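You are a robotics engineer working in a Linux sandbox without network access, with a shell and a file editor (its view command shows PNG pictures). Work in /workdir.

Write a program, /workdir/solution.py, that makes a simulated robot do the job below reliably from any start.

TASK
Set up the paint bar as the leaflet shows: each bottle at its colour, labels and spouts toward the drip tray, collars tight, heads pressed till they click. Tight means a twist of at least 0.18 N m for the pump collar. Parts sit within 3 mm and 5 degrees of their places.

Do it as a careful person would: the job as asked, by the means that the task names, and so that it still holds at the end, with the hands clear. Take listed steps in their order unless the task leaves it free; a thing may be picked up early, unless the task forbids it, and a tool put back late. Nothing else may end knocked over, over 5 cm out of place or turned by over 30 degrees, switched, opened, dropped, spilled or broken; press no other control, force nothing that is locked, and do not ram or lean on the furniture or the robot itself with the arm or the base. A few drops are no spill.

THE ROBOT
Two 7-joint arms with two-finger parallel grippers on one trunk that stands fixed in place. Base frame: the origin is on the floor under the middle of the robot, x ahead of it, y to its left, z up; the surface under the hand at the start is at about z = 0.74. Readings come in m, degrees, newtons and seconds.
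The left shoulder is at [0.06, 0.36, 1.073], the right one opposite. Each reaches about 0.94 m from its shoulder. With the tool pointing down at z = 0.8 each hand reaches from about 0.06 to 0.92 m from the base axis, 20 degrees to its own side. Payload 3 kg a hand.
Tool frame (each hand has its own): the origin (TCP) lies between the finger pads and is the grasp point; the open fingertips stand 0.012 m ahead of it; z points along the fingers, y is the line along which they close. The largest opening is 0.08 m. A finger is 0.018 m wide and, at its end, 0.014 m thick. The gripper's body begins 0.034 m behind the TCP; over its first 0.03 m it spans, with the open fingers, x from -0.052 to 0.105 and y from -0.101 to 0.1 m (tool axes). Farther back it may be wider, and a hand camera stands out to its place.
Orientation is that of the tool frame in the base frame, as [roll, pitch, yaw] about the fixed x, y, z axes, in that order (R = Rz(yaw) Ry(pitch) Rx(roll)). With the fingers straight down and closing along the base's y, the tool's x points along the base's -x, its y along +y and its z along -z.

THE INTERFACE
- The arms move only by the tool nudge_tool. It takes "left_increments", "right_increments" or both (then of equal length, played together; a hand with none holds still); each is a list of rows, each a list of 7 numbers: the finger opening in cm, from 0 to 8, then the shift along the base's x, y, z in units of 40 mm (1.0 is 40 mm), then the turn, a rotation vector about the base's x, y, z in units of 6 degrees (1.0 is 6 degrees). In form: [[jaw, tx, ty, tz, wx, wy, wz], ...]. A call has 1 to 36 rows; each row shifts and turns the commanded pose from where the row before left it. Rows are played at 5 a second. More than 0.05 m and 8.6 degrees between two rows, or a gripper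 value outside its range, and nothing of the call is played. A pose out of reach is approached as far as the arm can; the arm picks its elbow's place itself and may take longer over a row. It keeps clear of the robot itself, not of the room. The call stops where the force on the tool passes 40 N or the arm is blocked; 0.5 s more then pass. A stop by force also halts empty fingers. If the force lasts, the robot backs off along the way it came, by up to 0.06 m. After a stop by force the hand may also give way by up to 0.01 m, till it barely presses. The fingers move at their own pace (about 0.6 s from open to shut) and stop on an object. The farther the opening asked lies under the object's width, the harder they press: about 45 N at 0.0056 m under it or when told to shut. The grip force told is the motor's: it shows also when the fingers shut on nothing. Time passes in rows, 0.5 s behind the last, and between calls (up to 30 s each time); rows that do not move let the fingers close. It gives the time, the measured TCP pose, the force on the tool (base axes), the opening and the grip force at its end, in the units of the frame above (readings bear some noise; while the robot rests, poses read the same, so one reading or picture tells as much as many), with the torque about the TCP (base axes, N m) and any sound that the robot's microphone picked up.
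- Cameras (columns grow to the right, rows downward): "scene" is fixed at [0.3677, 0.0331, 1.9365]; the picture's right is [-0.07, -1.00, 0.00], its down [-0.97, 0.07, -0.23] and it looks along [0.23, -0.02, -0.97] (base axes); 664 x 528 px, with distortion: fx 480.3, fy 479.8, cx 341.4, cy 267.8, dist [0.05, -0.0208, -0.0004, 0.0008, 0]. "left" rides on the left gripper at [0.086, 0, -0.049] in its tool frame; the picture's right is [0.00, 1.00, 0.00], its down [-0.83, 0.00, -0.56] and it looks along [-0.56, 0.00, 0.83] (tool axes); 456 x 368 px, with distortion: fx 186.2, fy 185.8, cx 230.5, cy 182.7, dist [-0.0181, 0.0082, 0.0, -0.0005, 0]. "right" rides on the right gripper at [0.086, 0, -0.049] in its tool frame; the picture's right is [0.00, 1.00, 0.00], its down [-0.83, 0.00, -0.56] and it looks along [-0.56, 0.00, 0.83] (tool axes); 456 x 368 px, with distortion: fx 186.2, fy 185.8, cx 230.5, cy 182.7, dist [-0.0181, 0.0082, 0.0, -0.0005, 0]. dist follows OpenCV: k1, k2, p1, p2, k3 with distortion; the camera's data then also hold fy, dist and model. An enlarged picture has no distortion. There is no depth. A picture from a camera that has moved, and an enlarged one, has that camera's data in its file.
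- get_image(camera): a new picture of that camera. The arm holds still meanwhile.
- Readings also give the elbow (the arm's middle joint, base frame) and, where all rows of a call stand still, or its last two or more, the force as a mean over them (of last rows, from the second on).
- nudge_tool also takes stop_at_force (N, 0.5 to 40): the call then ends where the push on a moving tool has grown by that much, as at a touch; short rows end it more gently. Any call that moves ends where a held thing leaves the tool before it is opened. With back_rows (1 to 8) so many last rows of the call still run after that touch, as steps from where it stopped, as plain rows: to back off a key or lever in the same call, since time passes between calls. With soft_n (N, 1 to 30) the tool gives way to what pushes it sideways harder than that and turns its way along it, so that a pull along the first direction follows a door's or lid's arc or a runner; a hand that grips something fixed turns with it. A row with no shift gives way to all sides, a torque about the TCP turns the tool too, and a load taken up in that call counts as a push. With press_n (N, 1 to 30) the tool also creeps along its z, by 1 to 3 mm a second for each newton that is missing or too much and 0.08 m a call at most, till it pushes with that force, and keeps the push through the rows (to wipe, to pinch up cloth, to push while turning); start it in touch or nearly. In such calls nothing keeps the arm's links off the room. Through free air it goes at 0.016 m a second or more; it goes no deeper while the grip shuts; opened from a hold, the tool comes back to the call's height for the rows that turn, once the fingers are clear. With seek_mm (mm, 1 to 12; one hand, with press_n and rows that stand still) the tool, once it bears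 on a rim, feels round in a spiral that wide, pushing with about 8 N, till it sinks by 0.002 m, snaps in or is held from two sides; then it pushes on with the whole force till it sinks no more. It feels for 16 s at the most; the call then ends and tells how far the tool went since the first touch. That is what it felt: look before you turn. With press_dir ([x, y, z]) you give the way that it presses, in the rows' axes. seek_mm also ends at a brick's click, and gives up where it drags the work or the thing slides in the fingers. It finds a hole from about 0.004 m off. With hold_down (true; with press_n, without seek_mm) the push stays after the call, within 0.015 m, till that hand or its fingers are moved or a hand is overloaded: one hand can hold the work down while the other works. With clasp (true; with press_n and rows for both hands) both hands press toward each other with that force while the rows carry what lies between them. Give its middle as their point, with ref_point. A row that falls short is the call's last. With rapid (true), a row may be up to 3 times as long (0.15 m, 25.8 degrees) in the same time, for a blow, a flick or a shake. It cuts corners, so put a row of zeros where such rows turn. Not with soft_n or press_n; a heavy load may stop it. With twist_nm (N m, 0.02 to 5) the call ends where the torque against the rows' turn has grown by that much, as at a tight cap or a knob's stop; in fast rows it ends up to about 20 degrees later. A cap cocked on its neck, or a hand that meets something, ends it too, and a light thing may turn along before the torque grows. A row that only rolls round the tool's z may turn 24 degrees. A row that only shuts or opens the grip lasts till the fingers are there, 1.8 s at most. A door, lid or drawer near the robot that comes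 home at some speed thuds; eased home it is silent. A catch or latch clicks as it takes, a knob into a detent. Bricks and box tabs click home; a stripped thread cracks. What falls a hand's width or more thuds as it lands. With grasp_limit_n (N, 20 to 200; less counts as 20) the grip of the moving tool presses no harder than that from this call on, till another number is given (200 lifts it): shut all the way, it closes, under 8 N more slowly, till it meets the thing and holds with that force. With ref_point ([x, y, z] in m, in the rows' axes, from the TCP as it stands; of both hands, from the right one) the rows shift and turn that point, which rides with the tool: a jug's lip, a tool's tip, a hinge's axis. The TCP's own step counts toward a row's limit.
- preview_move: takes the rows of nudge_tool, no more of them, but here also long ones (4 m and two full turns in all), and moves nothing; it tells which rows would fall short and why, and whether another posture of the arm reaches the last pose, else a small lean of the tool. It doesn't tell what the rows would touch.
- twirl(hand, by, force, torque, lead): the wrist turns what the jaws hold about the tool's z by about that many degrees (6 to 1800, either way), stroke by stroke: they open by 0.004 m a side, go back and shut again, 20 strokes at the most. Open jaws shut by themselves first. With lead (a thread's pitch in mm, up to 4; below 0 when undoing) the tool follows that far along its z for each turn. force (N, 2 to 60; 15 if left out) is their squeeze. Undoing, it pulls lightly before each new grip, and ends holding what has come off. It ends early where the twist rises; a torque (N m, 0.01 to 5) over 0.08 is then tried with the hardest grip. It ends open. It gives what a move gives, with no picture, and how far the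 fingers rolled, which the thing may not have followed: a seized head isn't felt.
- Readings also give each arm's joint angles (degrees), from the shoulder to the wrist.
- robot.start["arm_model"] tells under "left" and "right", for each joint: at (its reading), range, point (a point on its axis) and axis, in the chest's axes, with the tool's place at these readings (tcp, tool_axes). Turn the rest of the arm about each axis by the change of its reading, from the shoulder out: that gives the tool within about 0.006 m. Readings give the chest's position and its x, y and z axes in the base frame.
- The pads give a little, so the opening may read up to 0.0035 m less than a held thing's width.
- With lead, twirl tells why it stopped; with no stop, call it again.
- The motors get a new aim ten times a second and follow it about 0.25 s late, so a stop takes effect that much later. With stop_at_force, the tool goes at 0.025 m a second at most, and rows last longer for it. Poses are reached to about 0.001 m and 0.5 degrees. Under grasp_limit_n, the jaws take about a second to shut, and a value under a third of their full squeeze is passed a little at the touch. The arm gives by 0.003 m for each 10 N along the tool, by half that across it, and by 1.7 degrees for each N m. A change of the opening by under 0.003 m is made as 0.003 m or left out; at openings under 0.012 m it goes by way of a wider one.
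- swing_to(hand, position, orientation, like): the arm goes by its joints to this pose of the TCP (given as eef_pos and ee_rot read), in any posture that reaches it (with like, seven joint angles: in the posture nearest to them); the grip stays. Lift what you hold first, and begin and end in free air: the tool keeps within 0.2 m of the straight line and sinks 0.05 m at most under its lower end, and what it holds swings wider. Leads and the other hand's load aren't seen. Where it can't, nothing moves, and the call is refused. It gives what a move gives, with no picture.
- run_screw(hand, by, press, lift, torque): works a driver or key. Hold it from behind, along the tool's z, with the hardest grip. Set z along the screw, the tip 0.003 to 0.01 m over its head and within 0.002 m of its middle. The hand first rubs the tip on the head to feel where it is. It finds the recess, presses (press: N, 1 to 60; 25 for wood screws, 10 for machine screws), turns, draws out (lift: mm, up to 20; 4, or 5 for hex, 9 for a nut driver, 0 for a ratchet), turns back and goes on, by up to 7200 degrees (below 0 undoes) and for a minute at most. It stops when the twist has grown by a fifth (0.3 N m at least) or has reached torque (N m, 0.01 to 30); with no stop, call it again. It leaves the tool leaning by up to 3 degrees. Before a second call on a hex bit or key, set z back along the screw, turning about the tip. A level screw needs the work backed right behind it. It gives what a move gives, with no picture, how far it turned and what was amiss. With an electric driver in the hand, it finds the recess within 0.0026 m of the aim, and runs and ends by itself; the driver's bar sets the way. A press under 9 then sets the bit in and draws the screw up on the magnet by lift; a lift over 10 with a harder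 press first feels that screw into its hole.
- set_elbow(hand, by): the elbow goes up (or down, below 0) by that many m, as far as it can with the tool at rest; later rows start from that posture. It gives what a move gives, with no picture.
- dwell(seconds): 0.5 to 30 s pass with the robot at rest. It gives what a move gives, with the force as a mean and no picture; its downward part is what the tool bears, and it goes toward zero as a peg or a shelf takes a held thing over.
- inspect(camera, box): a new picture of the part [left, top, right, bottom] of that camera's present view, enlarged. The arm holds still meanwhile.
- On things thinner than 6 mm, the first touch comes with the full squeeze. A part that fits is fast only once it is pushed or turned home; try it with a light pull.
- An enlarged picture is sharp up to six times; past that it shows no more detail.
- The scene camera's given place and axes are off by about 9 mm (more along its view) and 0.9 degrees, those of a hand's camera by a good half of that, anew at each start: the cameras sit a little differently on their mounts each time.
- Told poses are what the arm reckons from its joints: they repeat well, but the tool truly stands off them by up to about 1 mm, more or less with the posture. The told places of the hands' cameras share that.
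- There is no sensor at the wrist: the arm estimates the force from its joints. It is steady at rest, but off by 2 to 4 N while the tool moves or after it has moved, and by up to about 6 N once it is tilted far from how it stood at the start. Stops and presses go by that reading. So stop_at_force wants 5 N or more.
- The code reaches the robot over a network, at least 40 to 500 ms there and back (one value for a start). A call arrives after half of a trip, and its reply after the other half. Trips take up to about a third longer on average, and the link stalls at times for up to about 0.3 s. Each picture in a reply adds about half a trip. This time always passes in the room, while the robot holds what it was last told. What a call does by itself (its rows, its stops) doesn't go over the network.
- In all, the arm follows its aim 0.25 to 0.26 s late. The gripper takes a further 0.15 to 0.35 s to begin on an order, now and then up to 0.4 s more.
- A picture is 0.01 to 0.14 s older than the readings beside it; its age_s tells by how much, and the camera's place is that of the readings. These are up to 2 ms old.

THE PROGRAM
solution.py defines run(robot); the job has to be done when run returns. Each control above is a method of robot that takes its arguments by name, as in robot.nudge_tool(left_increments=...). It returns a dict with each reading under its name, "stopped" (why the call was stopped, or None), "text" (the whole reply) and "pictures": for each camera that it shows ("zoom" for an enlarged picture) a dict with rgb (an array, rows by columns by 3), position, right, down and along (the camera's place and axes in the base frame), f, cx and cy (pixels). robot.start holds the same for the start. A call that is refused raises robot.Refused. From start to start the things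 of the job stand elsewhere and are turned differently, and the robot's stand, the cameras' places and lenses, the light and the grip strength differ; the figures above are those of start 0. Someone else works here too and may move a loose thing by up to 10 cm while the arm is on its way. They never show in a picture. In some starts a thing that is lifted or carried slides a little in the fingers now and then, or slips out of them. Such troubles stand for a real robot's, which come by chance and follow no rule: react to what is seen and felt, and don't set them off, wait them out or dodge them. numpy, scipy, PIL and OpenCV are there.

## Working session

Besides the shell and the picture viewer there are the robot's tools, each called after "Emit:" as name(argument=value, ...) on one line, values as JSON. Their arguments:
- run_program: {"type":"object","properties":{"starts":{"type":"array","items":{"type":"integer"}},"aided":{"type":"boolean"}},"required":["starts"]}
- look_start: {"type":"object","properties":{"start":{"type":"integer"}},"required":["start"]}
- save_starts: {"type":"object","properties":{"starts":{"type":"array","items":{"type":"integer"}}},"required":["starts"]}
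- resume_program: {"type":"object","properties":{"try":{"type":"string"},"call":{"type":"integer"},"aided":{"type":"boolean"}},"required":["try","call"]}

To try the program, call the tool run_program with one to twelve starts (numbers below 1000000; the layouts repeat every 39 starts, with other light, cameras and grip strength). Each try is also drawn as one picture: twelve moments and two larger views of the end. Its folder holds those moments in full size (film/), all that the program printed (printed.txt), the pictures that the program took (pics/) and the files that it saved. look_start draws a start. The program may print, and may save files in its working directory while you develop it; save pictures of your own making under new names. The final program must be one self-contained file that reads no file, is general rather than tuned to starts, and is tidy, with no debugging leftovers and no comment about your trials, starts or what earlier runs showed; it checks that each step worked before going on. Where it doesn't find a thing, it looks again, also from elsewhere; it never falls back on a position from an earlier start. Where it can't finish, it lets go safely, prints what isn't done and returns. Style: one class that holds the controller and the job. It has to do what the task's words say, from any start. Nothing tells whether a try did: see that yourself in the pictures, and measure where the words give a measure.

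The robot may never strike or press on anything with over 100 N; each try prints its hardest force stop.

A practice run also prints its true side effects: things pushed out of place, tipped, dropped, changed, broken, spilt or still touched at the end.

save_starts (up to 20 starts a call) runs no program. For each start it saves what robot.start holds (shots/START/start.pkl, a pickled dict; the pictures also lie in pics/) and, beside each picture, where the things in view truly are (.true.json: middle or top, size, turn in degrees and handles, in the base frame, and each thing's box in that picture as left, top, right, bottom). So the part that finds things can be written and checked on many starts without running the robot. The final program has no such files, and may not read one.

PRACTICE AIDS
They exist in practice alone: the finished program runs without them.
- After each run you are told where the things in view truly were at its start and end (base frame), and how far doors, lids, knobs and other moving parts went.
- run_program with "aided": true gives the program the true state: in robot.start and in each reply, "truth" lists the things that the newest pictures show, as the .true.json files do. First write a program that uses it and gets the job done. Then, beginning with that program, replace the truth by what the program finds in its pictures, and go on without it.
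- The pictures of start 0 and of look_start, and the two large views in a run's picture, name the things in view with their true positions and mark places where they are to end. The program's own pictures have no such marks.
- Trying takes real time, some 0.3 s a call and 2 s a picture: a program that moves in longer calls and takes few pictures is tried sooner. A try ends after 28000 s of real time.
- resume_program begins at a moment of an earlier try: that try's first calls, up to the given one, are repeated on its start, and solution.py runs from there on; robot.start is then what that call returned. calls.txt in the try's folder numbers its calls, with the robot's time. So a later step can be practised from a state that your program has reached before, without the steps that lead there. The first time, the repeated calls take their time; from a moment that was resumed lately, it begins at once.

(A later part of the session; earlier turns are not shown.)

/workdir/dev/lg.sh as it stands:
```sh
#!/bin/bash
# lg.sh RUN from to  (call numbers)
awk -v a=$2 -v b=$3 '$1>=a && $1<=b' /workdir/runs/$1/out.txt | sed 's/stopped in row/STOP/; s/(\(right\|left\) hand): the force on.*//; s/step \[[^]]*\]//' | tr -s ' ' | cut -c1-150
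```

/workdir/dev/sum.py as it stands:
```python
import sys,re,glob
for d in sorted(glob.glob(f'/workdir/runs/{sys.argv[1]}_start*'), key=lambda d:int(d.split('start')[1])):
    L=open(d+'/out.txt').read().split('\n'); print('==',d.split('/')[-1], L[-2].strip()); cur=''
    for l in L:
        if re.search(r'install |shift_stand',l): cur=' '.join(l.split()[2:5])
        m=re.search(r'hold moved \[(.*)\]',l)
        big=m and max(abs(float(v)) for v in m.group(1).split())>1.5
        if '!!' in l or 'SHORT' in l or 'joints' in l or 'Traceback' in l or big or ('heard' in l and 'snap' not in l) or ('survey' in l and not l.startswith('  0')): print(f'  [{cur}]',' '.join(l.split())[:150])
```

Emit:
run_program(starts=[9,19,52,56,0,1,3,10,44,54], aided=true)

```text
start 9: the program ran to its end; ended at 1758 s after 882 calls; force stops 0; side effects: none; picture: runs/028_start9/film.png
truly, at the start (base frame, m): paint bar stand middle [0.529, 0.035, 0.761], turned -6.0 degrees; square yellow paint bottle middle [0.526, 0.342, 0.796], turned 164.0 degrees; pump barrel middle [0.82, -0.146, 0.813], turned -91.0 degrees; square blue paint bottle middle [0.548, 0.487, 0.796], turned 25.0 degrees; pump barrel middle [0.819, -0.216, 0.813], turned -91.0 degrees; square green paint bottle middle [0.709, 0.159, 0.796], turned -155.0 degrees; pump barrel middle [0.818, -0.286, 0.813], turned -91.0 degrees; drip tray middle [0.806, 0.369, 0.748], turned -98.0 degrees; steel grate middle [0.659, 0.336, 0.752], turned -135.0 degrees; pump collar middle [0.538, -0.143, 0.748], turned 7.0 degrees; pump head middle [0.715, -0.145, 0.774], turned -91.0 degrees; pump collar middle [0.599, -0.235, 0.752], turned 28.0 degrees; pump head middle [0.713, -0.215, 0.774],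 turned -91.0 degrees; pump collar middle [0.427, -0.281, 0.748], turned -53.0 degrees; pump head middle [0.712, -0.285, 0.774], turned -91.0 degrees; drying board middle [0.726, -0.215, 0.788], turned -91.0 degrees
truly, at the end (base frame, m): paint bar stand middle [0.529, 0.035, 0.761], turned -6.0 degrees; square yellow paint bottle middle [0.458, 0.076, 0.808], turned -6.0 degrees; pump barrel middle [0.458, 0.075, 0.841], turned -77.0 degrees; square blue paint bottle middle [0.533, 0.069, 0.808], turned -6.0 degrees; pump barrel middle [0.533, 0.069, 0.841], turned -33.0 degrees; square green paint bottle middle [0.607, 0.061, 0.808], turned -6.0 degrees; pump barrel middle [0.607, 0.061, 0.841], turned -68.0 degrees; drip tray middle [0.525, -0.001, 0.758], turned 174.0 degrees; steel grate middle [0.524, -0.002, 0.766], turned 174.0 degrees; pump collar middle [0.533, 0.069, 0.86], turned -159.0 degrees; pump head middle [0.456, 0.05, 0.906], turned -6.0 degrees; pump collar middle [0.607, 0.061, 0.86], turned -141.0 degrees; pump head middle [0.531, 0.044, 0.905], turned -6.0 degrees; pump collar middle [0.458, 0.076, 0.86], turned 140.0 degrees; pump head middle [0.605, 0.036, 0.905], turned -6.0 degrees
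the tray has moved
The paint bar is set up.

start 19: the program ran to its end; ended at 1592 s after 833 calls; force stops 0; side effects: none; picture: runs/028_start19/film.png
truly, at the start (base frame, m): paint bar stand middle [0.583, 0.163, 0.761], turned -82.0 degrees; square yellow paint bottle middle [0.514, 0.407, 0.796], turned 146.0 degrees; pump barrel middle [0.828, -0.122, 0.813], turned -104.0 degrees; square blue paint bottle middle [0.602, 0.509, 0.796], turned 2.0 degrees; pump barrel middle [0.81, -0.19, 0.813], turned -104.0 degrees; square green paint bottle middle [0.606, 0.377, 0.796], turned 64.0 degrees; pump barrel middle [0.793, -0.257, 0.813], turned -104.0 degrees; drip tray middle [0.796, 0.51, 0.748], turned 73.0 degrees; steel grate middle [0.695, 0.428, 0.752], turned 93.0 degrees; pump collar middle [0.691, -0.032, 0.753], turned 173.0 degrees; pump head middle [0.726, -0.095, 0.774], turned -104.0 degrees; pump collar middle [0.455, -0.01, 0.748], turned 95.0 degrees; pump head middle [0.708, -0.163, 0.774], turned -104.0 degrees; pump collar middle [0.574, -0.23, 0.753], turned -166.0 degrees; pump head middle [0.691, -0.231, 0.774], turned -104.0 degrees; drying board middle [0.721, -0.166, 0.788], turned -104.0 degrees
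truly, at the end (base frame, m): paint bar stand middle [0.583, 0.163, 0.761], turned -82.0 degrees; square yellow paint bottle middle [0.606, 0.242, 0.808], turned -82.0 degrees; pump barrel middle [0.606, 0.242, 0.841], turned -82.0 degrees; square blue paint bottle middle [0.616, 0.167, 0.808], turned -82.0 degrees; pump barrel middle [0.616, 0.167, 0.841], turned -83.0 degrees; square green paint bottle middle [0.627, 0.095, 0.808], turned -82.0 degrees; pump barrel middle [0.627, 0.096, 0.841], turned -82.0 degrees; drip tray middle [0.547, 0.159, 0.758], turned 98.0 degrees; steel grate middle [0.548, 0.158, 0.766], turned 98.0 degrees; pump collar middle [0.606, 0.242, 0.86], turned 8.0 degrees; pump head middle [0.581, 0.238, 0.905], turned -81.0 degrees; pump collar middle [0.627, 0.095, 0.86], turned -80.0 degrees; pump head middle [0.591, 0.164, 0.905], turned -81.0 degrees; pump collar middle [0.616, 0.167, 0.86], turned 37.0 degrees; pump head middle [0.602, 0.092, 0.905], turned -82.0 degrees
The paint bar is set up.

start 52: the program ran to its end; ended at 1809 s after 946 calls; force stops 0; side effects: none; picture: runs/028_start52/film.png
truly, at the start (base frame, m): paint bar stand middle [0.729, 0.068, 0.761], turned -55.0 degrees; square yellow paint bottle middle [0.468, 0.361, 0.796], turned 107.0 degrees; pump barrel middle [0.809, -0.217, 0.813], turned -97.0 degrees; square blue paint bottle middle [0.575, 0.467, 0.796], turned 151.0 degrees; pump barrel middle [0.8, -0.286, 0.813], turned -97.0 degrees; square green paint bottle middle [0.562, 0.267, 0.796], turned -30.0 degrees; pump barrel middle [0.791, -0.355, 0.813], turned -97.0 degrees; drip tray middle [0.774, 0.346, 0.748], turned -101.0 degrees; steel grate middle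 [0.669, 0.357, 0.752], turned 77.0 degrees; pump collar middle [0.554, -0.027, 0.748], turned 35.0 degrees; pump head middle [0.705, -0.203, 0.774], turned -97.0 degrees; pump collar middle [0.463, -0.153, 0.748], turned -39.0 degrees; pump head middle [0.696, -0.273, 0.774], turned -97.0 degrees; pump collar middle [0.617, -0.287, 0.754], turned 164.0 degrees; pump head middle [0.687, -0.342, 0.774], turned -97.0 degrees; paint bar leaflet middle [0.964, 0.33, 0.873], turned -90.0 degrees
truly, at the end (base frame, m): paint bar stand middle [0.46, 0.141, 0.761], turned -56.0 degrees; square yellow paint bottle middle [0.446, 0.222, 0.808], turned -56.0 degrees; pump barrel middle [0.447, 0.223, 0.841], turned -56.0 degrees; square blue paint bottle middle [0.488, 0.161, 0.808], turned -56.0 degrees; pump barrel middle [0.488, 0.161, 0.841], turned -56.0 degrees; square green paint bottle middle [0.531, 0.099, 0.808], turned -55.0 degrees; pump barrel middle [0.531, 0.099, 0.841], turned -54.0 degrees; drip tray middle [0.431, 0.121, 0.758], turned -55.0 degrees; steel grate middle [0.43, 0.121, 0.766], turned 124.0 degrees; pump collar middle [0.531, 0.099, 0.86], turned -162.0 degrees; pump head middle [0.426, 0.208, 0.905], turned -55.0 degrees; pump collar middle [0.488, 0.161, 0.86], turned 155.0 degrees; pump head middle [0.468, 0.147, 0.906], turned -56.0 degrees; pump collar middle [0.446, 0.222, 0.86], turned 7.0 degrees; pump head middle [0.51, 0.085, 0.904], turned -56.0 degrees
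The paint bar is set up.

start 56: the program ran to its end; ended at 1863 s after 925 calls; force stops 0; side effects: none; picture: runs/028_start56/film.png
truly, at the start (base frame, m): paint bar stand middle [0.641, 0.106, 0.761], turned 62.0 degrees; square yellow paint bottle middle [0.466, 0.346, 0.796], turned 10.0 degrees; pump barrel middle [0.792, -0.137, 0.813], turned -86.0 degrees; square blue paint bottle middle [0.612, 0.455, 0.796], turned -3.0 degrees; pump barrel middle [0.797, -0.207, 0.813], turned -86.0 degrees; square green paint bottle middle [0.712, 0.292, 0.796], turned 6.0 degrees; pump barrel middle [0.802, -0.277, 0.813], turned -86.0 degrees; drip tray middle [0.804, 0.382, 0.748], turned -84.0 degrees; steel grate middle [0.696, 0.473, 0.752], turned -80.0 degrees; pump collar middle [0.511, -0.079, 0.748], turned 90.0 degrees; pump head middle [0.687, -0.145, 0.774], turned -86.0 degrees; pump collar middle [0.615, -0.221, 0.754], turned -86.0 degrees; pump head middle [0.692, -0.215, 0.774], turned -86.0 degrees; pump collar middle [0.498, -0.227, 0.748], turned -54.0 degrees; pump head middle [0.697, -0.285, 0.774], turned -86.0 degrees; drying board middle [0.705, -0.214, 0.788], turned -86.0 degrees
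truly, at the end (base frame, m): paint bar stand middle [0.52, 0.121, 0.761], turned 77.0 degrees; square yellow paint bottle middle [0.471, 0.056, 0.808], turned 77.0 degrees; pump barrel middle [0.471, 0.056, 0.841], turned -44.0 degrees; square blue paint bottle middle [0.488, 0.128, 0.808], turned 78.0 degrees; pump barrel middle [0.488, 0.129, 0.841], turned -41.0 degrees; square green paint bottle middle [0.503, 0.2, 0.808], turned 78.0 degrees; pump barrel middle [0.503, 0.201, 0.841], turned -42.0 degrees; drip tray middle [0.556, 0.112, 0.758], turned -102.0 degrees; steel grate middle [0.556, 0.112, 0.766], turned -102.0 degrees; pump collar middle [0.503, 0.2, 0.86], turned -81.0 degrees; pump head middle [0.496, 0.05, 0.905], turned 77.0 degrees; pump collar middle [0.488, 0.128, 0.86], turned 128.0 degrees; pump head middle [0.512, 0.124, 0.905], turned 78.0 degrees; pump collar middle [0.471, 0.056, 0.86], turned 133.0 degrees; pump head middle [0.527, 0.195, 0.906], turned 77.0 degrees
the head doesn't sit right
the head doesn't sit right
The paint bar is set up.

start 0: the program ran to its end; ended at 1931 s after 1048 calls; force stops 0; side effects: none; picture: runs/028_start0/film.png
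truly, at the start (base frame, m): paint bar stand middle [0.725, -0.07, 0.761], turned 74.0 degrees; square yellow paint bottle middle [0.535, 0.211, 0.796], turned 75.0 degrees; pump barrel middle [0.83, -0.291, 0.813], turned -81.0 degrees; square blue paint bottle middle [0.622, 0.402, 0.796], turned -117.0 degrees; pump barrel middle [0.84, -0.361, 0.813], turned -81.0 degrees; square green paint bottle middle [0.559, 0.039, 0.796], turned 166.0 degrees; pump barrel middle [0.85, -0.43, 0.813], turned -81.0 degrees; drip tray middle [0.774, 0.284, 0.748], turned 82.0 degrees; steel grate middle [0.643, 0.182, 0.752], turned -88.0 degrees; pump collar middle [0.44, -0.121, 0.748], turned -161.0 degrees; pump head middle [0.725, -0.307, 0.774], turned -81.0 degrees; pump collar middle [0.432, -0.33, 0.748], turned 13.0 degrees; pump head middle [0.736, -0.376, 0.774], turned -81.0 degrees; pump collar middle [0.67, -0.508, 0.753], turned -158.0 degrees; pump head middle [0.746, -0.446, 0.774], turned -81.0 degrees; drying board middle [0.749, -0.374, 0.788], turned -81.0 degrees
truly, at the end (base frame, m): paint bar stand middle [0.66, -0.08, 0.761], turned 74.0 degrees; square yellow paint bottle middle [0.607, -0.141, 0.808], turned 74.0 degrees; pump barrel middle [0.608, -0.141, 0.841], turned -78.0 degrees; square blue paint bottle middle [0.628, -0.07, 0.808], turned 74.0 degrees; pump barrel middle [0.629, -0.07, 0.841], turned -19.0 degrees; square green paint bottle middle [0.648, 0.001, 0.808], turned 74.0 degrees; pump barrel middle [0.648, 0.001, 0.841], turned -47.0 degrees; drip tray middle [0.694, -0.091, 0.758], turned 74.0 degrees; steel grate middle [0.694, -0.091, 0.766], turned -106.0 degrees; pump collar middle [0.648, 0.001, 0.86], turned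 14.0 degrees; pump head middle [0.632, -0.148, 0.905], turned 74.0 degrees; pump collar middle [0.628, -0.07, 0.86], turned 176.0 degrees; pump head middle [0.653, -0.077, 0.905], turned 73.0 degrees; pump collar middle [0.607, -0.141, 0.86], turned 40.0 degrees; pump head middle [0.673, -0.006, 0.905], turned 74.0 degrees
the tray has moved
the grate has slipped out of the fingers
the collar has slipped out of the fingers
The paint bar is set up.

start 1: the program ran to its end; ended at 2434 s after 1042 calls; force stops 0; side effects: none; picture: runs/028_start1/film.png
truly, at the start (base frame, m): paint bar stand middle [0.523, 0.002, 0.761], turned -178.0 degrees; square yellow paint bottle middle [0.443, 0.186, 0.796], turned 75.0 degrees; pump barrel middle [0.87, -0.153, 0.813], turned -64.0 degrees; square blue paint bottle middle [0.703, 0.192, 0.796], turned -26.0 degrees; pump barrel middle [0.901, -0.216, 0.813], turned -64.0 degrees; square green paint bottle middle [0.58, 0.237, 0.796], turned -68.0 degrees; pump barrel middle [0.931, -0.279, 0.813], turned -64.0 degrees; drip tray middle [0.799, 0.243, 0.748], turned -89.0 degrees; steel grate middle [0.586, 0.362, 0.752], turned -176.0 degrees; pump collar middle [0.56, -0.18, 0.748], turned -35.0 degrees; pump head middle [0.776, -0.199, 0.774], turned -64.0 degrees; pump collar middle [0.533, -0.272, 0.748], turned -135.0 degrees; pump head middle [0.806, -0.262, 0.774], turned -64.0 degrees; pump collar middle [0.639, -0.476, 0.748], turned 87.0 degrees; pump head middle [0.837, -0.325, 0.774], turned -64.0 degrees; paint bar leaflet middle [0.951, 0.283, 0.873], turned -87.0 degrees
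truly, at the end (base frame, m): paint bar stand middle [0.518, 0.0, 0.761], turned -147.0 degrees; square yellow paint bottle middle [0.599, 0.01, 0.808], turned -147.0 degrees; pump barrel middle [0.87, -0.153, 0.813], turned -64.0 degrees; square blue paint bottle middle [0.676, 0.272, 0.772], turned 19.0 degrees; pump barrel middle [0.901, -0.216, 0.813], turned -64.0 degrees; square green paint bottle middle [0.476, -0.069, 0.808], turned -148.0 degrees; pump barrel middle [0.931, -0.279, 0.813], turned -64.0 degrees; drip tray middle [0.5, 0.03, 0.758], turned -147.0 degrees; steel grate middle [0.5, 0.03, 0.766], turned -147.0 degrees; pump collar middle [0.56, -0.18, 0.748], turned -35.0 degrees; pump head middle [0.776, -0.199, 0.774], turned -64.0 degrees; pump collar middle [0.533, -0.272, 0.748], turned -135.0 degrees; pump head middle [0.806, -0.262, 0.774], turned -64.0 degrees; pump collar middle [0.639, -0.476, 0.748], turned 87.0 degrees; pump head middle [0.837, -0.325, 0.774], turned -64.0 degrees
the blue bottle has slipped out of the fingers
the blue bottle can't be found
the blue bottle can't be found
the blue bottle can't be found
the blue bottle can't be found
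the blue bottle can't be found
the blue bottle can't be found
the blue bottle can't be found
the blue bottle isn't where it was
the blue bottle can't be found
the blue bottle can't be found
the blue bottle can't be found
the blue bottle can't be found
the blue bottle can't be found
Not in place: blue bottle, barrel, barrel, barrel, collar, collar, collar, head, head, head

start 3: the program ran to its end; ended at 1996 s after 1073 calls; force stops 0; side effects: none; picture: runs/028_start3/film.png
truly, at the start (base frame, m): paint bar stand middle [0.746, 0.056, 0.761], turned 99.0 degrees; square yellow paint bottle middle [0.594, 0.383, 0.796], turned -139.0 degrees; pump barrel middle [0.903, -0.218, 0.813], turned -107.0 degrees; square blue paint bottle middle [0.476, 0.392, 0.796], turned -37.0 degrees; pump barrel middle [0.883, -0.285, 0.813], turned -107.0 degrees; square green paint bottle middle [0.662, 0.292, 0.796], turned 164.0 degrees; pump barrel middle [0.862, -0.352, 0.813], turned -107.0 degrees; drip tray middle [0.767, 0.318, 0.748], turned -108.0 degrees; steel grate middle [0.622, 0.514, 0.752], turned 158.0 degrees; pump collar middle [0.574, -0.115, 0.748], turned -21.0 degrees; pump head middle [0.803, -0.187, 0.774], turned -107.0 degrees; pump collar middle [0.681, -0.193, 0.752], turned 156.0 degrees; pump head middle [0.782, -0.254, 0.774], turned -107.0 degrees; pump collar middle [0.495, -0.297, 0.748], turned 11.0 degrees; pump head middle [0.762, -0.321, 0.774], turned -107.0 degrees
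truly, at the end (base frame, m): paint bar stand middle [0.6, 0.079, 0.761], turned 99.0 degrees; square yellow paint bottle middle [0.579, 0.001, 0.808], turned 99.0 degrees; pump barrel middle [0.58, 0.001, 0.841], turned -81.0 degrees; square blue paint bottle middle [0.567, 0.075, 0.808], turned 99.0 degrees; pump barrel middle [0.567, 0.075, 0.841], turned -83.0 degrees; square green paint bottle middle [0.555, 0.147, 0.808], turned 99.0 degrees; pump barrel middle [0.555, 0.147, 0.841], turned 73.0 degrees; drip tray middle [0.635, 0.085, 0.758], turned 99.0 degrees; steel grate middle [0.636, 0.085, 0.766], turned 99.0 degrees; pump collar middle [0.567, 0.075, 0.86], turned 154.0 degrees; pump head middle [0.604, 0.005, 0.905], turned 99.0 degrees; pump collar middle [0.555, 0.147, 0.86], turned -15.0 degrees; pump head middle [0.592, 0.079, 0.906], turned 99.0 degrees; pump collar middle [0.579, 0.001, 0.86], turned -144.0 degrees; pump head middle [0.58, 0.151, 0.905], turned 100.0 degrees
the barrel has slipped out of the fingers
there is no way to take the barrel
there is no way to take the barrel
there is no way to take the barrel
there is no way to take the barrel
the barrel has slipped out of the fingers
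The paint bar is set up.

start 10: the program ran to its end; ended at 1944 s after 994 calls; force stops 0; side effects: none; picture: runs/028_start10/film.png
truly, at the start (base frame, m): paint bar stand middle [0.881, -0.118, 0.761], turned -171.0 degrees; square yellow paint bottle middle [0.5, 0.171, 0.796], turned -60.0 degrees; pump barrel middle [0.658, -0.179, 0.813], turned -113.0 degrees; square blue paint bottle middle [0.549, 0.298, 0.796], turned -16.0 degrees; pump barrel middle [0.631, -0.244, 0.813], turned -113.0 degrees; square green paint bottle middle [0.725, 0.047, 0.796], turned -112.0 degrees; pump barrel middle [0.604, -0.308, 0.813], turned -113.0 degrees; drip tray middle [0.81, 0.254, 0.748], turned -89.0 degrees; steel grate middle [0.7, 0.278, 0.752], turned -70.0 degrees; pump collar middle [0.584, -0.084, 0.752], turned 49.0 degrees; pump head middle [0.561, -0.138, 0.774], turned -113.0 degrees; pump collar middle [0.438, -0.177, 0.754], turned 29.0 degrees; pump head middle [0.534, -0.203, 0.774], turned -113.0 degrees; pump collar middle [0.55, -0.421, 0.748], turned -3.0 degrees; pump head middle [0.507, -0.268, 0.774], turned -113.0 degrees; drying board middle [0.545, -0.208, 0.788], turned -113.0 degrees
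truly, at the end (base frame, m): paint bar stand middle [0.44, 0.041, 0.761], turned -174.0 degrees; square yellow paint bottle middle [0.518, 0.014, 0.808], turned -174.0 degrees; pump barrel middle [0.518, 0.015, 0.841], turned -86.0 degrees; square blue paint bottle middle [0.444, 0.006, 0.808], turned -174.0 degrees; pump barrel middle [0.444, 0.006, 0.841], turned -84.0 degrees; square green paint bottle middle [0.371, -0.001, 0.808], turned -174.0 degrees; pump barrel middle [0.371, -0.002, 0.841], turned -84.0 degrees; drip tray middle [0.437, 0.076, 0.758], turned -174.0 degrees; steel grate middle [0.437, 0.076, 0.766], turned -174.0 degrees; pump collar middle [0.444, 0.006, 0.86], turned -151.0 degrees; pump head middle [0.515, 0.04, 0.905], turned -174.0 degrees; pump collar middle [0.518, 0.014, 0.86], turned -161.0 degrees; pump head middle [0.442, 0.031, 0.906], turned -175.0 degrees; pump collar middle [0.371, -0.001, 0.86], turned -129.0 degrees; pump head middle [0.369, 0.023, 0.905], turned -174.0 degrees
the collar has slipped out of the fingers
there is no way to take the collar
The paint bar is set up.

start 44: the program crashed; ended at 153 s after 72 calls; force stops 0; side effects: none; picture: runs/028_start44/film.png
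truly, at the start (base frame, m): paint bar stand middle [0.731, 0.0, 0.761], turned -16.0 degrees; square yellow paint bottle middle [0.599, 0.349, 0.796], turned -115.0 degrees; pump barrel middle [0.833, -0.192, 0.813], turned -82.0 degrees; square blue paint bottle middle [0.458, 0.396, 0.796], turned -7.0 degrees; pump barrel middle [0.843, -0.261, 0.813], turned -82.0 degrees; square green paint bottle middle [0.59, 0.196, 0.796], turned 85.0 degrees; pump barrel middle [0.853, -0.33, 0.813], turned -82.0 degrees; drip tray middle [0.799, 0.299, 0.748], turned -99.0 degrees; steel grate middle [0.693, 0.347, 0.752], turned 103.0 degrees; pump collar middle [0.512, -0.031, 0.748], turned 15.0 degrees; pump head middle [0.729, -0.207, 0.774], turned -82.0 degrees; pump collar middle [0.427, -0.14, 0.748], turned -49.0 degrees; pump head middle [0.739, -0.276, 0.774], turned -82.0 degrees; pump collar middle [0.504, -0.319, 0.748], turned 91.0 degrees; pump head middle [0.749, -0.345, 0.774], turned -82.0 degrees; drying board middle [0.752, -0.274, 0.788], turned -82.0 degrees
truly, at the end (base frame, m): paint bar stand middle [0.709, -0.003, 0.761], turned -22.0 degrees; square yellow paint bottle middle [0.599, 0.349, 0.796], turned -115.0 degrees; pump barrel middle [0.833, -0.192, 0.813], turned -82.0 degrees; square blue paint bottle middle [0.458, 0.396, 0.796], turned -7.0 degrees; pump barrel middle [0.843, -0.261, 0.813], turned -82.0 degrees; square green paint bottle middle [0.59, 0.196, 0.796], turned 85.0 degrees; pump barrel middle [0.853, -0.33, 0.813], turned -82.0 degrees; drip tray middle [0.799, 0.299, 0.748], turned -99.0 degrees; steel grate middle [0.693, 0.347, 0.752], turned 103.0 degrees; pump collar middle [0.512, -0.031, 0.748], turned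 15.0 degrees; pump head middle [0.729, -0.207, 0.774], turned -82.0 degrees; pump collar middle [0.427, -0.14, 0.748], turned -49.0 degrees; pump head middle [0.739, -0.276, 0.774], turned -82.0 degrees; pump collar middle [0.504, -0.319, 0.748], turned 91.0 degrees; pump head middle [0.749, -0.345, 0.774], turned -82.0 degrees; drying board middle [0.752, -0.274, 0.788], turned -82.0 degrees
the stand has slipped out of the fingers
Traceback (most recent call last):
  File "solution.py", line 1835, in run
    try: _main(job)
         ~~~~~^^^^^
  File "solution.py", line 1832, in _main
    def _main(job): job.run()
                    ~~~~~~~^^
  File "solution.py", line 1712, in run
    thing.done = self.persist(self.install, thing)
                 ~~~~~~~~~~~~^^^^^^^^^^^^^^^^^^^^^
  File "solution.py", line 1819, in _persist2
    return _persist(self, step, *a)
  File "solution.py", line 1638, in persist
    step(*arguments)
    ~~~~^^^^^^^^^^^^
  File "solution.py", line 1785, in g
    try: r = f(self, *a, **k)
             ~^^^^^^^^^^^^^^^
  File "solution.py", line 1587, in install
    self.locate(hand, seat.base)
    ~~~~~~~~~~~^^^^^^^^^^^^^^^^^
  File "solution.py", line 1042, in locate
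    if self.measure(hand, thing):
       ~~~~~~~~~~~~^^^^^^^^^^^^^
  File "solution.py", line 1033, in measure
    if not self.fit(thing, self.look_at(hand, thing, 3 if thing.fell else 2, **wishes), radius, yaws):
           ~~~~~~~~^^^^^^^^^^^^^^^^^^^^^^^^^^^^^^^^^^^^^^^^^^^^^^^^^^^^^^^^^^^^^^^^^^^^^^^^^^^^^^^^^^
  File "solution.py", line 1012, in fit
    starts += self.rests(thing, views, radius)
              ~~~~~~~~~~^^^^^^^^^^^^^^^^^^^^^^
  File "solution.py", line 983, in rests
    for attitude in RESTS[thing.kind]]
                    ~~~~~^^^^^^^^^^^^
KeyError: 'stand'

start 54: the program ran to its end; ended at 1777 s after 922 calls; force stops 0; side effects: none; picture: runs/028_start54/film.png
truly, at the start (base frame, m): paint bar stand middle [0.644, 0.132, 0.761], turned -64.0 degrees; square yellow paint bottle middle [0.492, 0.383, 0.796], turned 71.0 degrees; pump barrel middle [0.834, -0.111, 0.813], turned -93.0 degrees; square blue paint bottle middle [0.482, 0.505, 0.796], turned -63.0 degrees; pump barrel middle [0.831, -0.181, 0.813], turned -93.0 degrees; square green paint bottle middle [0.605, 0.323, 0.796], turned -73.0 degrees; pump barrel middle [0.827, -0.251, 0.813], turned -93.0 degrees; drip tray middle [0.782, 0.487, 0.748], turned -62.0 degrees; steel grate middle [0.608, 0.512, 0.752], turned -84.0 degrees; pump collar middle [0.479, -0.028, 0.748], turned -78.0 degrees; pump head middle [0.729, -0.106, 0.774], turned -93.0 degrees; pump collar middle [0.651, -0.132, 0.754], turned -3.0 degrees; pump head middle [0.725, -0.176, 0.774], turned -93.0 degrees; pump collar middle [0.638, -0.295, 0.753], turned -42.0 degrees; pump head middle [0.722, -0.246, 0.774], turned -93.0 degrees; drying board middle [0.738, -0.176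, 0.788], turned -93.0 degrees
truly, at the end (base frame, m): paint bar stand middle [0.56, 0.121, 0.761], turned -50.0 degrees; square yellow paint bottle middle [0.539, 0.199, 0.808], turned -50.0 degrees; pump barrel middle [0.539, 0.2, 0.841], turned -51.0 degrees; square blue paint bottle middle [0.586, 0.143, 0.808], turned -49.0 degrees; pump barrel middle [0.587, 0.143, 0.841], turned -50.0 degrees; square green paint bottle middle [0.634, 0.087, 0.808], turned -50.0 degrees; pump barrel middle [0.634, 0.088, 0.841], turned -50.0 degrees; drip tray middle [0.533, 0.097, 0.758], turned -50.0 degrees; steel grate middle [0.532, 0.098, 0.766], turned -49.0 degrees; pump collar middle [0.634, 0.087, 0.86], turned 94.0 degrees; pump head middle [0.52, 0.183, 0.905], turned -49.0 degrees; pump collar middle [0.586, 0.143, 0.86], turned 175.0 degrees; pump head middle [0.568, 0.127, 0.906], turned -49.0 degrees; pump collar middle [0.539, 0.199, 0.86], turned 179.0 degrees; pump head middle [0.615, 0.071, 0.905], turned -49.0 degrees
the yellow bottle has slipped out of the fingers
The paint bar is set up.
```

```bash
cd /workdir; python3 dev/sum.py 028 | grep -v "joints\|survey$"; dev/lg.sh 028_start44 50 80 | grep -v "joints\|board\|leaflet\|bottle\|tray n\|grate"
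```

```text
== 028_start0 1048  1931  end; real 1692 cpu 134
  [shift_stand plan(right cost] 113 214 !! the tray has moved
  [install grate4] 206 408 !! the grate has slipped out of the fingers
  [install barrel12] 451 881 hold moved [ 0.5 -0.1 -2.6 0.3 -0.3 0. ]
  [install collar8] 516 1002 . right 18 [ 485.6 -271.9 941. ] F [-0.6, 0.4, 1.2] T [-0.26, -0.28, 0.02] w 0.0 stopped in row 10 (right hand): the held thing left the tool
  [install collar8] 516 1002 !! the collar has slipped out of the fingers
  [install head15] 964 1790 hold moved [-0.5 -0.4 -0.4 -0.4 0. -5.6]
== 028_start1 1042  2434  end; real 1607 cpu 364
  [shift_stand plan(right cost] 132 260 hold moved [ 0.7 -0.7 -2.1 0.2 -0.5 0.2]
  [install grate4] 166 321 hold moved [ 0.4 -0.3 -6.3 -0.5 -0.8 -0.1]
  [install blue bottle6] 244 466 !! the blue bottle has slipped out of the fingers
  [install blue bottle6] 304 616 !! the blue bottle can't be found
  [install blue bottle6] 363 766 !! the blue bottle can't be found
  [install blue bottle6] 422 916 !! the blue bottle can't be found
  [install blue bottle6] 481 1066 !! the blue bottle can't be found
  [install blue bottle6] 541 1216 !! the blue bottle can't be found
  [install blue bottle6] 604 1366 !! the blue bottle can't be found
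  [install blue bottle6] 696 1576 !! the blue bottle can't be found
  [install blue bottle6] 748 1692 !! the blue bottle isn't where it was
  [install blue bottle6] 808 1838 !! the blue bottle can't be found
  [install blue bottle6] 866 1984 !! the blue bottle can't be found
  [install blue bottle6] 924 2130 !! the blue bottle can't be found
  [install blue bottle6] 981 2276 !! the blue bottle can't be found
  [install blue bottle6] 1040 2427 !! the blue bottle can't be found
== 028_start3 1073  1996  end; real 1693 cpu 100
  [shift_stand plan(left cost] 125 235 hold moved [-0.4 -0.7 -5.7 -1.4 0.2 -0.1]
  [install barrel13] 375 683 . right 31 [ 688.6 -69.9 1026.2] F [1.3, -1.3, 1.2] T [-0.03, 0.12, -0.05] w 0.0 stopped in row 17 (right hand): the held thing left the tool;
  [install barrel13] 375 683 !! the barrel has slipped out of the fingers
  [install barrel13] 417 766 !! there is no way to take the barrel
  [install barrel13] 427 790 !! there is no way to take the barrel
  [install barrel13] 437 814 !! there is no way to take the barrel
  [install barrel13] 447 838 !! there is no way to take the barrel
  [install barrel13] 474 906 . right 27 [ 489.8 -499. 1106.5] F [0.2, 0.3, 2.2] T [-0.16, -0.02, 0.06] w 0.0 stopped in row 25 (right hand): the held thing left the tool; 
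  [install barrel13] 474 906 !! the barrel has slipped out of the fingers
  [install head14] 946 1762 hold moved [-0.9 -0.2 -0.3 -0.5 0.7 -6.7]
== 028_start9 882  1758  end; real 1576 cpu 88
  [install tray3] 62 141 !! the tray has moved
  [install tray3] 109 265 hold moved [-0.6 -1.1 -2.6 -0.4 1.2 -0.2]
== 028_start10 994  1944  end; real 1679 cpu 88
  [install barrel11] 340 699 hold moved [-0. 0.3 -2. 0.7 -0.2 0. ]
  [install collar10] 669 1340 . right 26 [ 520.5 -352.8 942.3] F [-0.5, -0.3, -1.4] T [0.09, -0.09, -0.05] w 0.0 stopped in row 10 (right hand): the held thing left the to
  [install collar10] 669 1340 !! the collar has slipped out of the fingers
  [install collar10] 715 1431 !! there is no way to take the collar
  [install head14] 867 1726 hold moved [-0.5 0.9 0.4 3.1 -0.1 1. ]
  [install head15] 908 1795 hold moved [-0.3 -0.2 0.1 0.1 -0. 2.1]
== 028_start19 833  1592  end; real 1425 cpu 61
== 028_start44 72   152  end; real 179 cpu 31
  [shift_stand plan(left cost] 64 138 !! the stand has slipped out of the fingers
  [install tray3] 72 152 Traceback (most recent call last):
== 028_start52 946  1809  end; real 1642 cpu 64
== 028_start54 922  1777  end; real 1563 cpu 75
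  [install yellow bottle5] 194 382 !! the yellow bottle has slipped out of the fingers
== 028_start56 925  1862  end; real 1616 cpu 63
  [shift_stand plan(right cost] 121 262 hold moved [-0.8 0.2 -5.9 -0.2 -0.5 -0.4]
  [install collar8] 419 877 hold moved [ 0.3 0. 0.6 0.8 -2.5 0. ]
  [install collar10] 664 1354 hold moved [ 0.3 -0.7 0.4 -3.5 -2.7 0. ]
  [install head15] 851 1703 !! the head doesn't sit right
  [install head15] 860 1726 !! the head doesn't sit right
 51 93 fit#2 stand n6 q 0.93/0.90 at [731.5 -0.4 740. ] -16.3 err [ 0.5 -0.4 0. ] dyaw -0.3 tilt 0.0/0 mount [-0.8, 1.98, 6.13, -0.07, 0.51, -0.19]
 51 93 fit#3 stand n8 q 0.87/0.86 at [731.1 0.6 739.7] -16.6 err [ 0.1 0.6 -0.3] dyaw -0.6 tilt 0.0/0
 51 93 fit#4 stand n8 q 0.87/0.86 at [731.1 0.6 739.7] -16.6 err [ 0.1 0.6 -0.3] dyaw -0.6 tilt 0.0/0
 51 93 fit#5 stand n8 q 0.87/0.87 at [731. 0.4 739.7] -16.6 err [ 0. 0.4 -0.3] dyaw -0.6 tilt 0.0/0
 51 93 install tray3
 51 93 shift_stand plan(left cost 0.7 at [-37. 30. 34.] head -90 lean 0 yaw 0) [620. 0. 740.]/-62 12
 56 121 fit#27 stand n2 q 0.94/0.89 at [731. 0.3 740.1] -16.3 err [-0. 0.3 0.1] dyaw -0.3 tilt 0.0/0
 56 121 fit#28 stand n2 q 0.94/0.89 at [731. 0.3 740.1] -16.3 err [-0. 0.3 0.1] dyaw -0.3 tilt 0.0/0
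 56 121 fit#29 stand n2 q 0.95/0.90 at [730.9 0.3 740.1] -16.3 err [-0.1 0.3 0.1] dyaw -0.3 tilt 0.0/0
 56 121 take stand0 plan(left cost 0.7 at [-37. 30. 34.] head -90 lean 0 yaw 0)
 59 129 fit#30 stand n1 q 0.90/0.73 at [730.8 -0.2 740. ] -16.5 err [-0.2 -0.2 -0. ] dyaw -0.5 tilt 0.1/0
 59 129 fit#31 stand n3 q 0.90/0.84 at [730.9 0.3 740.1] -16.4 err [-0.1 0.3 0.1] dyaw -0.4 tilt 0.0/0
 61 132 . left 7 [704.1 39.3 774.5] F [1.1, -1.8, 0.1] T [0.15, 0.05, 0.11] w 0.044 
 64 138 . left 8 [665.6 42.2 794.6] F [-0.1, -1.5, -1.7] T [0.27, 0.01, 0.07] w 0.0 STOP 6 (left hand): the held thing left the tool; the commanded po
 64 138 !! the stand has slipped out of the fingers
 66 141 install tray3
 72 152 Traceback (most recent call last):
 72 152 end; real 179 cpu 31
```

```bash
cd /workdir; n=$(grep -m1 "slipped" runs/028_start1/out.txt | awk '{print $1}'); echo $n; dev/lg.sh 028_start1 $((n-12)) $((n+110)) | grep -v "joints\|board\|leaflet\|tray n\|grate\|stand n\|collar\| n8 " | head -90
```

```text
244
232 449 take blue bottle6 plan(left cost 0.5 at [ 0. 0. 104.] head 30 lean 0 yaw 0)
234 451 fit#89 bottle n1 q 0.98/0.90 at [703.3 191.5 739.7] -26.0 err [ 0.2 -0.5 -0.3] dyaw 0.0 tilt 0.1/0
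234 451 fit#90 bottle n3 q 0.90/0.85 at [703. 191.6 739.8] -25.8 err [ 0. -0.4 -0.2] dyaw 0.2 tilt 0.0/0
238 458 . left 7 [703.3 192. 843.4] F [0.9, -0.1, -1.3] T [-0.02, 0.07, 0.06] w 0.0501 
243 465 put blue bottle6 left 0
244 466 . left 29 [703. 191.6 947.3] F [1.6, 0.3, 1.3] T [0.05, 0.16, 0.13] w 0.0 STOP 3 (left hand): the held thing left the tool; the commanded pose
244 466 !! the blue bottle has slipped out of the fingers
246 469 install blue bottle6
246 469 hunt blue bottle6
246 469 survey
273 526 fit#115 bottle n3 q 0.15/0.09 at [677.2 281. 766.3] -0.2 err [ 1. -47. -5.3] dyaw -19.2 tilt 89.6/90
273 526 fit#116 bottle n3 q 0.21/0.16 at [682.5 254.1 743.2] -70.4 err [ 5.3 -16.4 27.2] dyaw 0.6 tilt 1.9/90
273 526 fit#117 bottle n3 q 0.44/0.42 at [694.6 218.2 766.3] -161.3 err [ 0.6 -0.7 -6.7] dyaw -0.3 tilt 91.0/90
279 542 fit#118 bottle n3 q 0.28/0.26 at [685.2 321.7 760.7] 0.2 err [ 9. -6. -6.] dyaw -18.8 tilt 84.5/90
279 542 fit#119 bottle n3 q 0.18/0.17 at [680.3 245.5 741.2] -76.7 err [ 4.1 -24.4 25.2] dyaw -5.7 tilt 2.2/90
279 542 fit#120 bottle n3 q 0.54/0.41 at [692.9 218.7 765. ] -162.2 err [-0. 0. -6.2] dyaw -1.2 tilt 89.2/90
285 558 fit#121 bottle n3 q 0.17/0.15 at [668.7 354.1 765.3] -1.0 err [-8.2 26.1 -8.6] dyaw -20.0 tilt 92.0/90
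285 558 fit#122 bottle n3 q 0.21/0.22 at [667.4 298.1 741. ] 98.9 err [-8.3 27.3 25. ] dyaw -10.1 tilt 1.2/90
285 558 fit#123 bottle n3 q 0.22/0.15 at [695.3 304.7 764.3] -66.7 err [-32.2 10.6 -7.7] dyaw 4.3 tilt 89.9/90
292 575 fit#124 bottle n3 q 0.34/0.28 at [517.3 47.6 762.4] -1.3 err [-82.9 -18.4 -45.8] dyaw -34.3 tilt 90.3/0
292 575 fit#125 bottle n3 q 0.39/0.38 at [495.3 25.4 781.8] -56.6 err [-103.6 14.4 29.8] dyaw 0.4 tilt 1.1/0
292 575 fit#126 bottle n3 q 0.63/0.55 at [547.4 50.4 765.5] -57.3 err [-98.7 10.2 -42.5] dyaw -0.3 tilt 90.0/0
298 600 fit#127 bottle n3 q 0.03/0.02 at [706.9 259.3 764.9] -0.2 err [ 30.7 -68.7 -8.2] dyaw -19.2 tilt 91.1/90
298 600 fit#128 bottle n3 q 0.19/0.19 at [681.9 240.3 739.7] 17.4 err [ 5.1 -33. 23.7] dyaw -1.6 tilt 1.6/90
298 600 fit#129 bottle n3 q 0.21/0.17 at [707.2 189.2 762.1] -152.3 err [ 5.2 -33.3 -7.3] dyaw 8.7 tilt 87.3/90
304 616 fit#130 bottle n3 q 0.05/0.05 at [701.8 238.4 764.7] -4.2 err [ 22. -89.3 -12.3] dyaw -23.2 tilt 95.1/90
304 616 fit#131 bottle n3 q 0.11/0.09 at [729. 197.8 739.4] -79.9 err [ 54. -74.4 23.4] dyaw -8.9 tilt 1.1/90
304 616 fit#132 bottle n3 q 0.20/0.16 at [722.9 176. 762.4] -146.0 err [ 15.5 -49.6 -9.3] dyaw 15.0 tilt 89.7/90
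304 616 !! the blue bottle can't be found
306 621 install blue bottle6
306 621 hunt blue bottle6
306 621 survey
333 677 fit#157 bottle n3 q 0.13/0.10 at [675.4 281.1 764.5] 2.7 err [ 1.8 -46.8 -6.8] dyaw -16.3 tilt 89.2/90
333 677 fit#158 bottle n3 q 0.17/0.17 at [681. 256.1 740.4] -167.4 err [ 3.9 -16.6 24.3] dyaw -6.4 tilt 1.3/90
333 677 fit#159 bottle n3 q 0.48/0.44 at [694.7 218.5 765.7] -159.9 err [-0.6 -0.9 -6.1] dyaw 1.1 tilt 89.8/90
339 693 fit#160 bottle n3 q 0.23/0.22 at [685.5 322.1 761.8] 1.6 err [10.8 -5.8 -6.9] dyaw -17.4 tilt 86.6/90
339 693 fit#161 bottle n3 q 0.19/0.17 at [679.8 245.7 738.6] -75.9 err [ 2.8 -24.7 22.6] dyaw -4.9 tilt 1.9/90
339 693 fit#162 bottle n3 q 0.61/0.53 at [693.8 218.8 765.1] -160.5 err [-0.7 -0.4 -6. ] dyaw 0.5 tilt 89.1/90
345 708 fit#163 bottle n3 q 0.17/0.15 at [666.3 353.2 766.2] 1.1 err [-8.8 25.3 -9.2] dyaw -17.9 tilt 93.5/90
345 708 fit#164 bottle n3 q 0.19/0.19 at [665.3 301.4 740.8] 111.1 err [-10.2 30.6 24.8] dyaw 2.1 tilt 1.3/90
345 708 fit#165 bottle n3 q 0.22/0.14 at [695.4 302.9 763.7] -68.0 err [-32.5 9.9 -7.7] dyaw 3.0 tilt 89.3/90
351 725 fit#166 bottle n3 q 0.33/0.27 at [518.7 45.8 762.9] -3.1 err [-83.7 -20. -41.8] dyaw -36.1 tilt 86.6/0
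351 725 fit#167 bottle n3 q 0.34/0.33 at [496.1 23.1 782.8] -147.7 err [-102.8 13.4 30.8] dyaw -0.7 tilt 0.3/0
351 725 fit#168 bottle n3 q 0.68/0.52 at [547.5 50. 764.8] -57.4 err [-98.6 9.9 -43. ] dyaw -0.4 tilt 89.8/0
```

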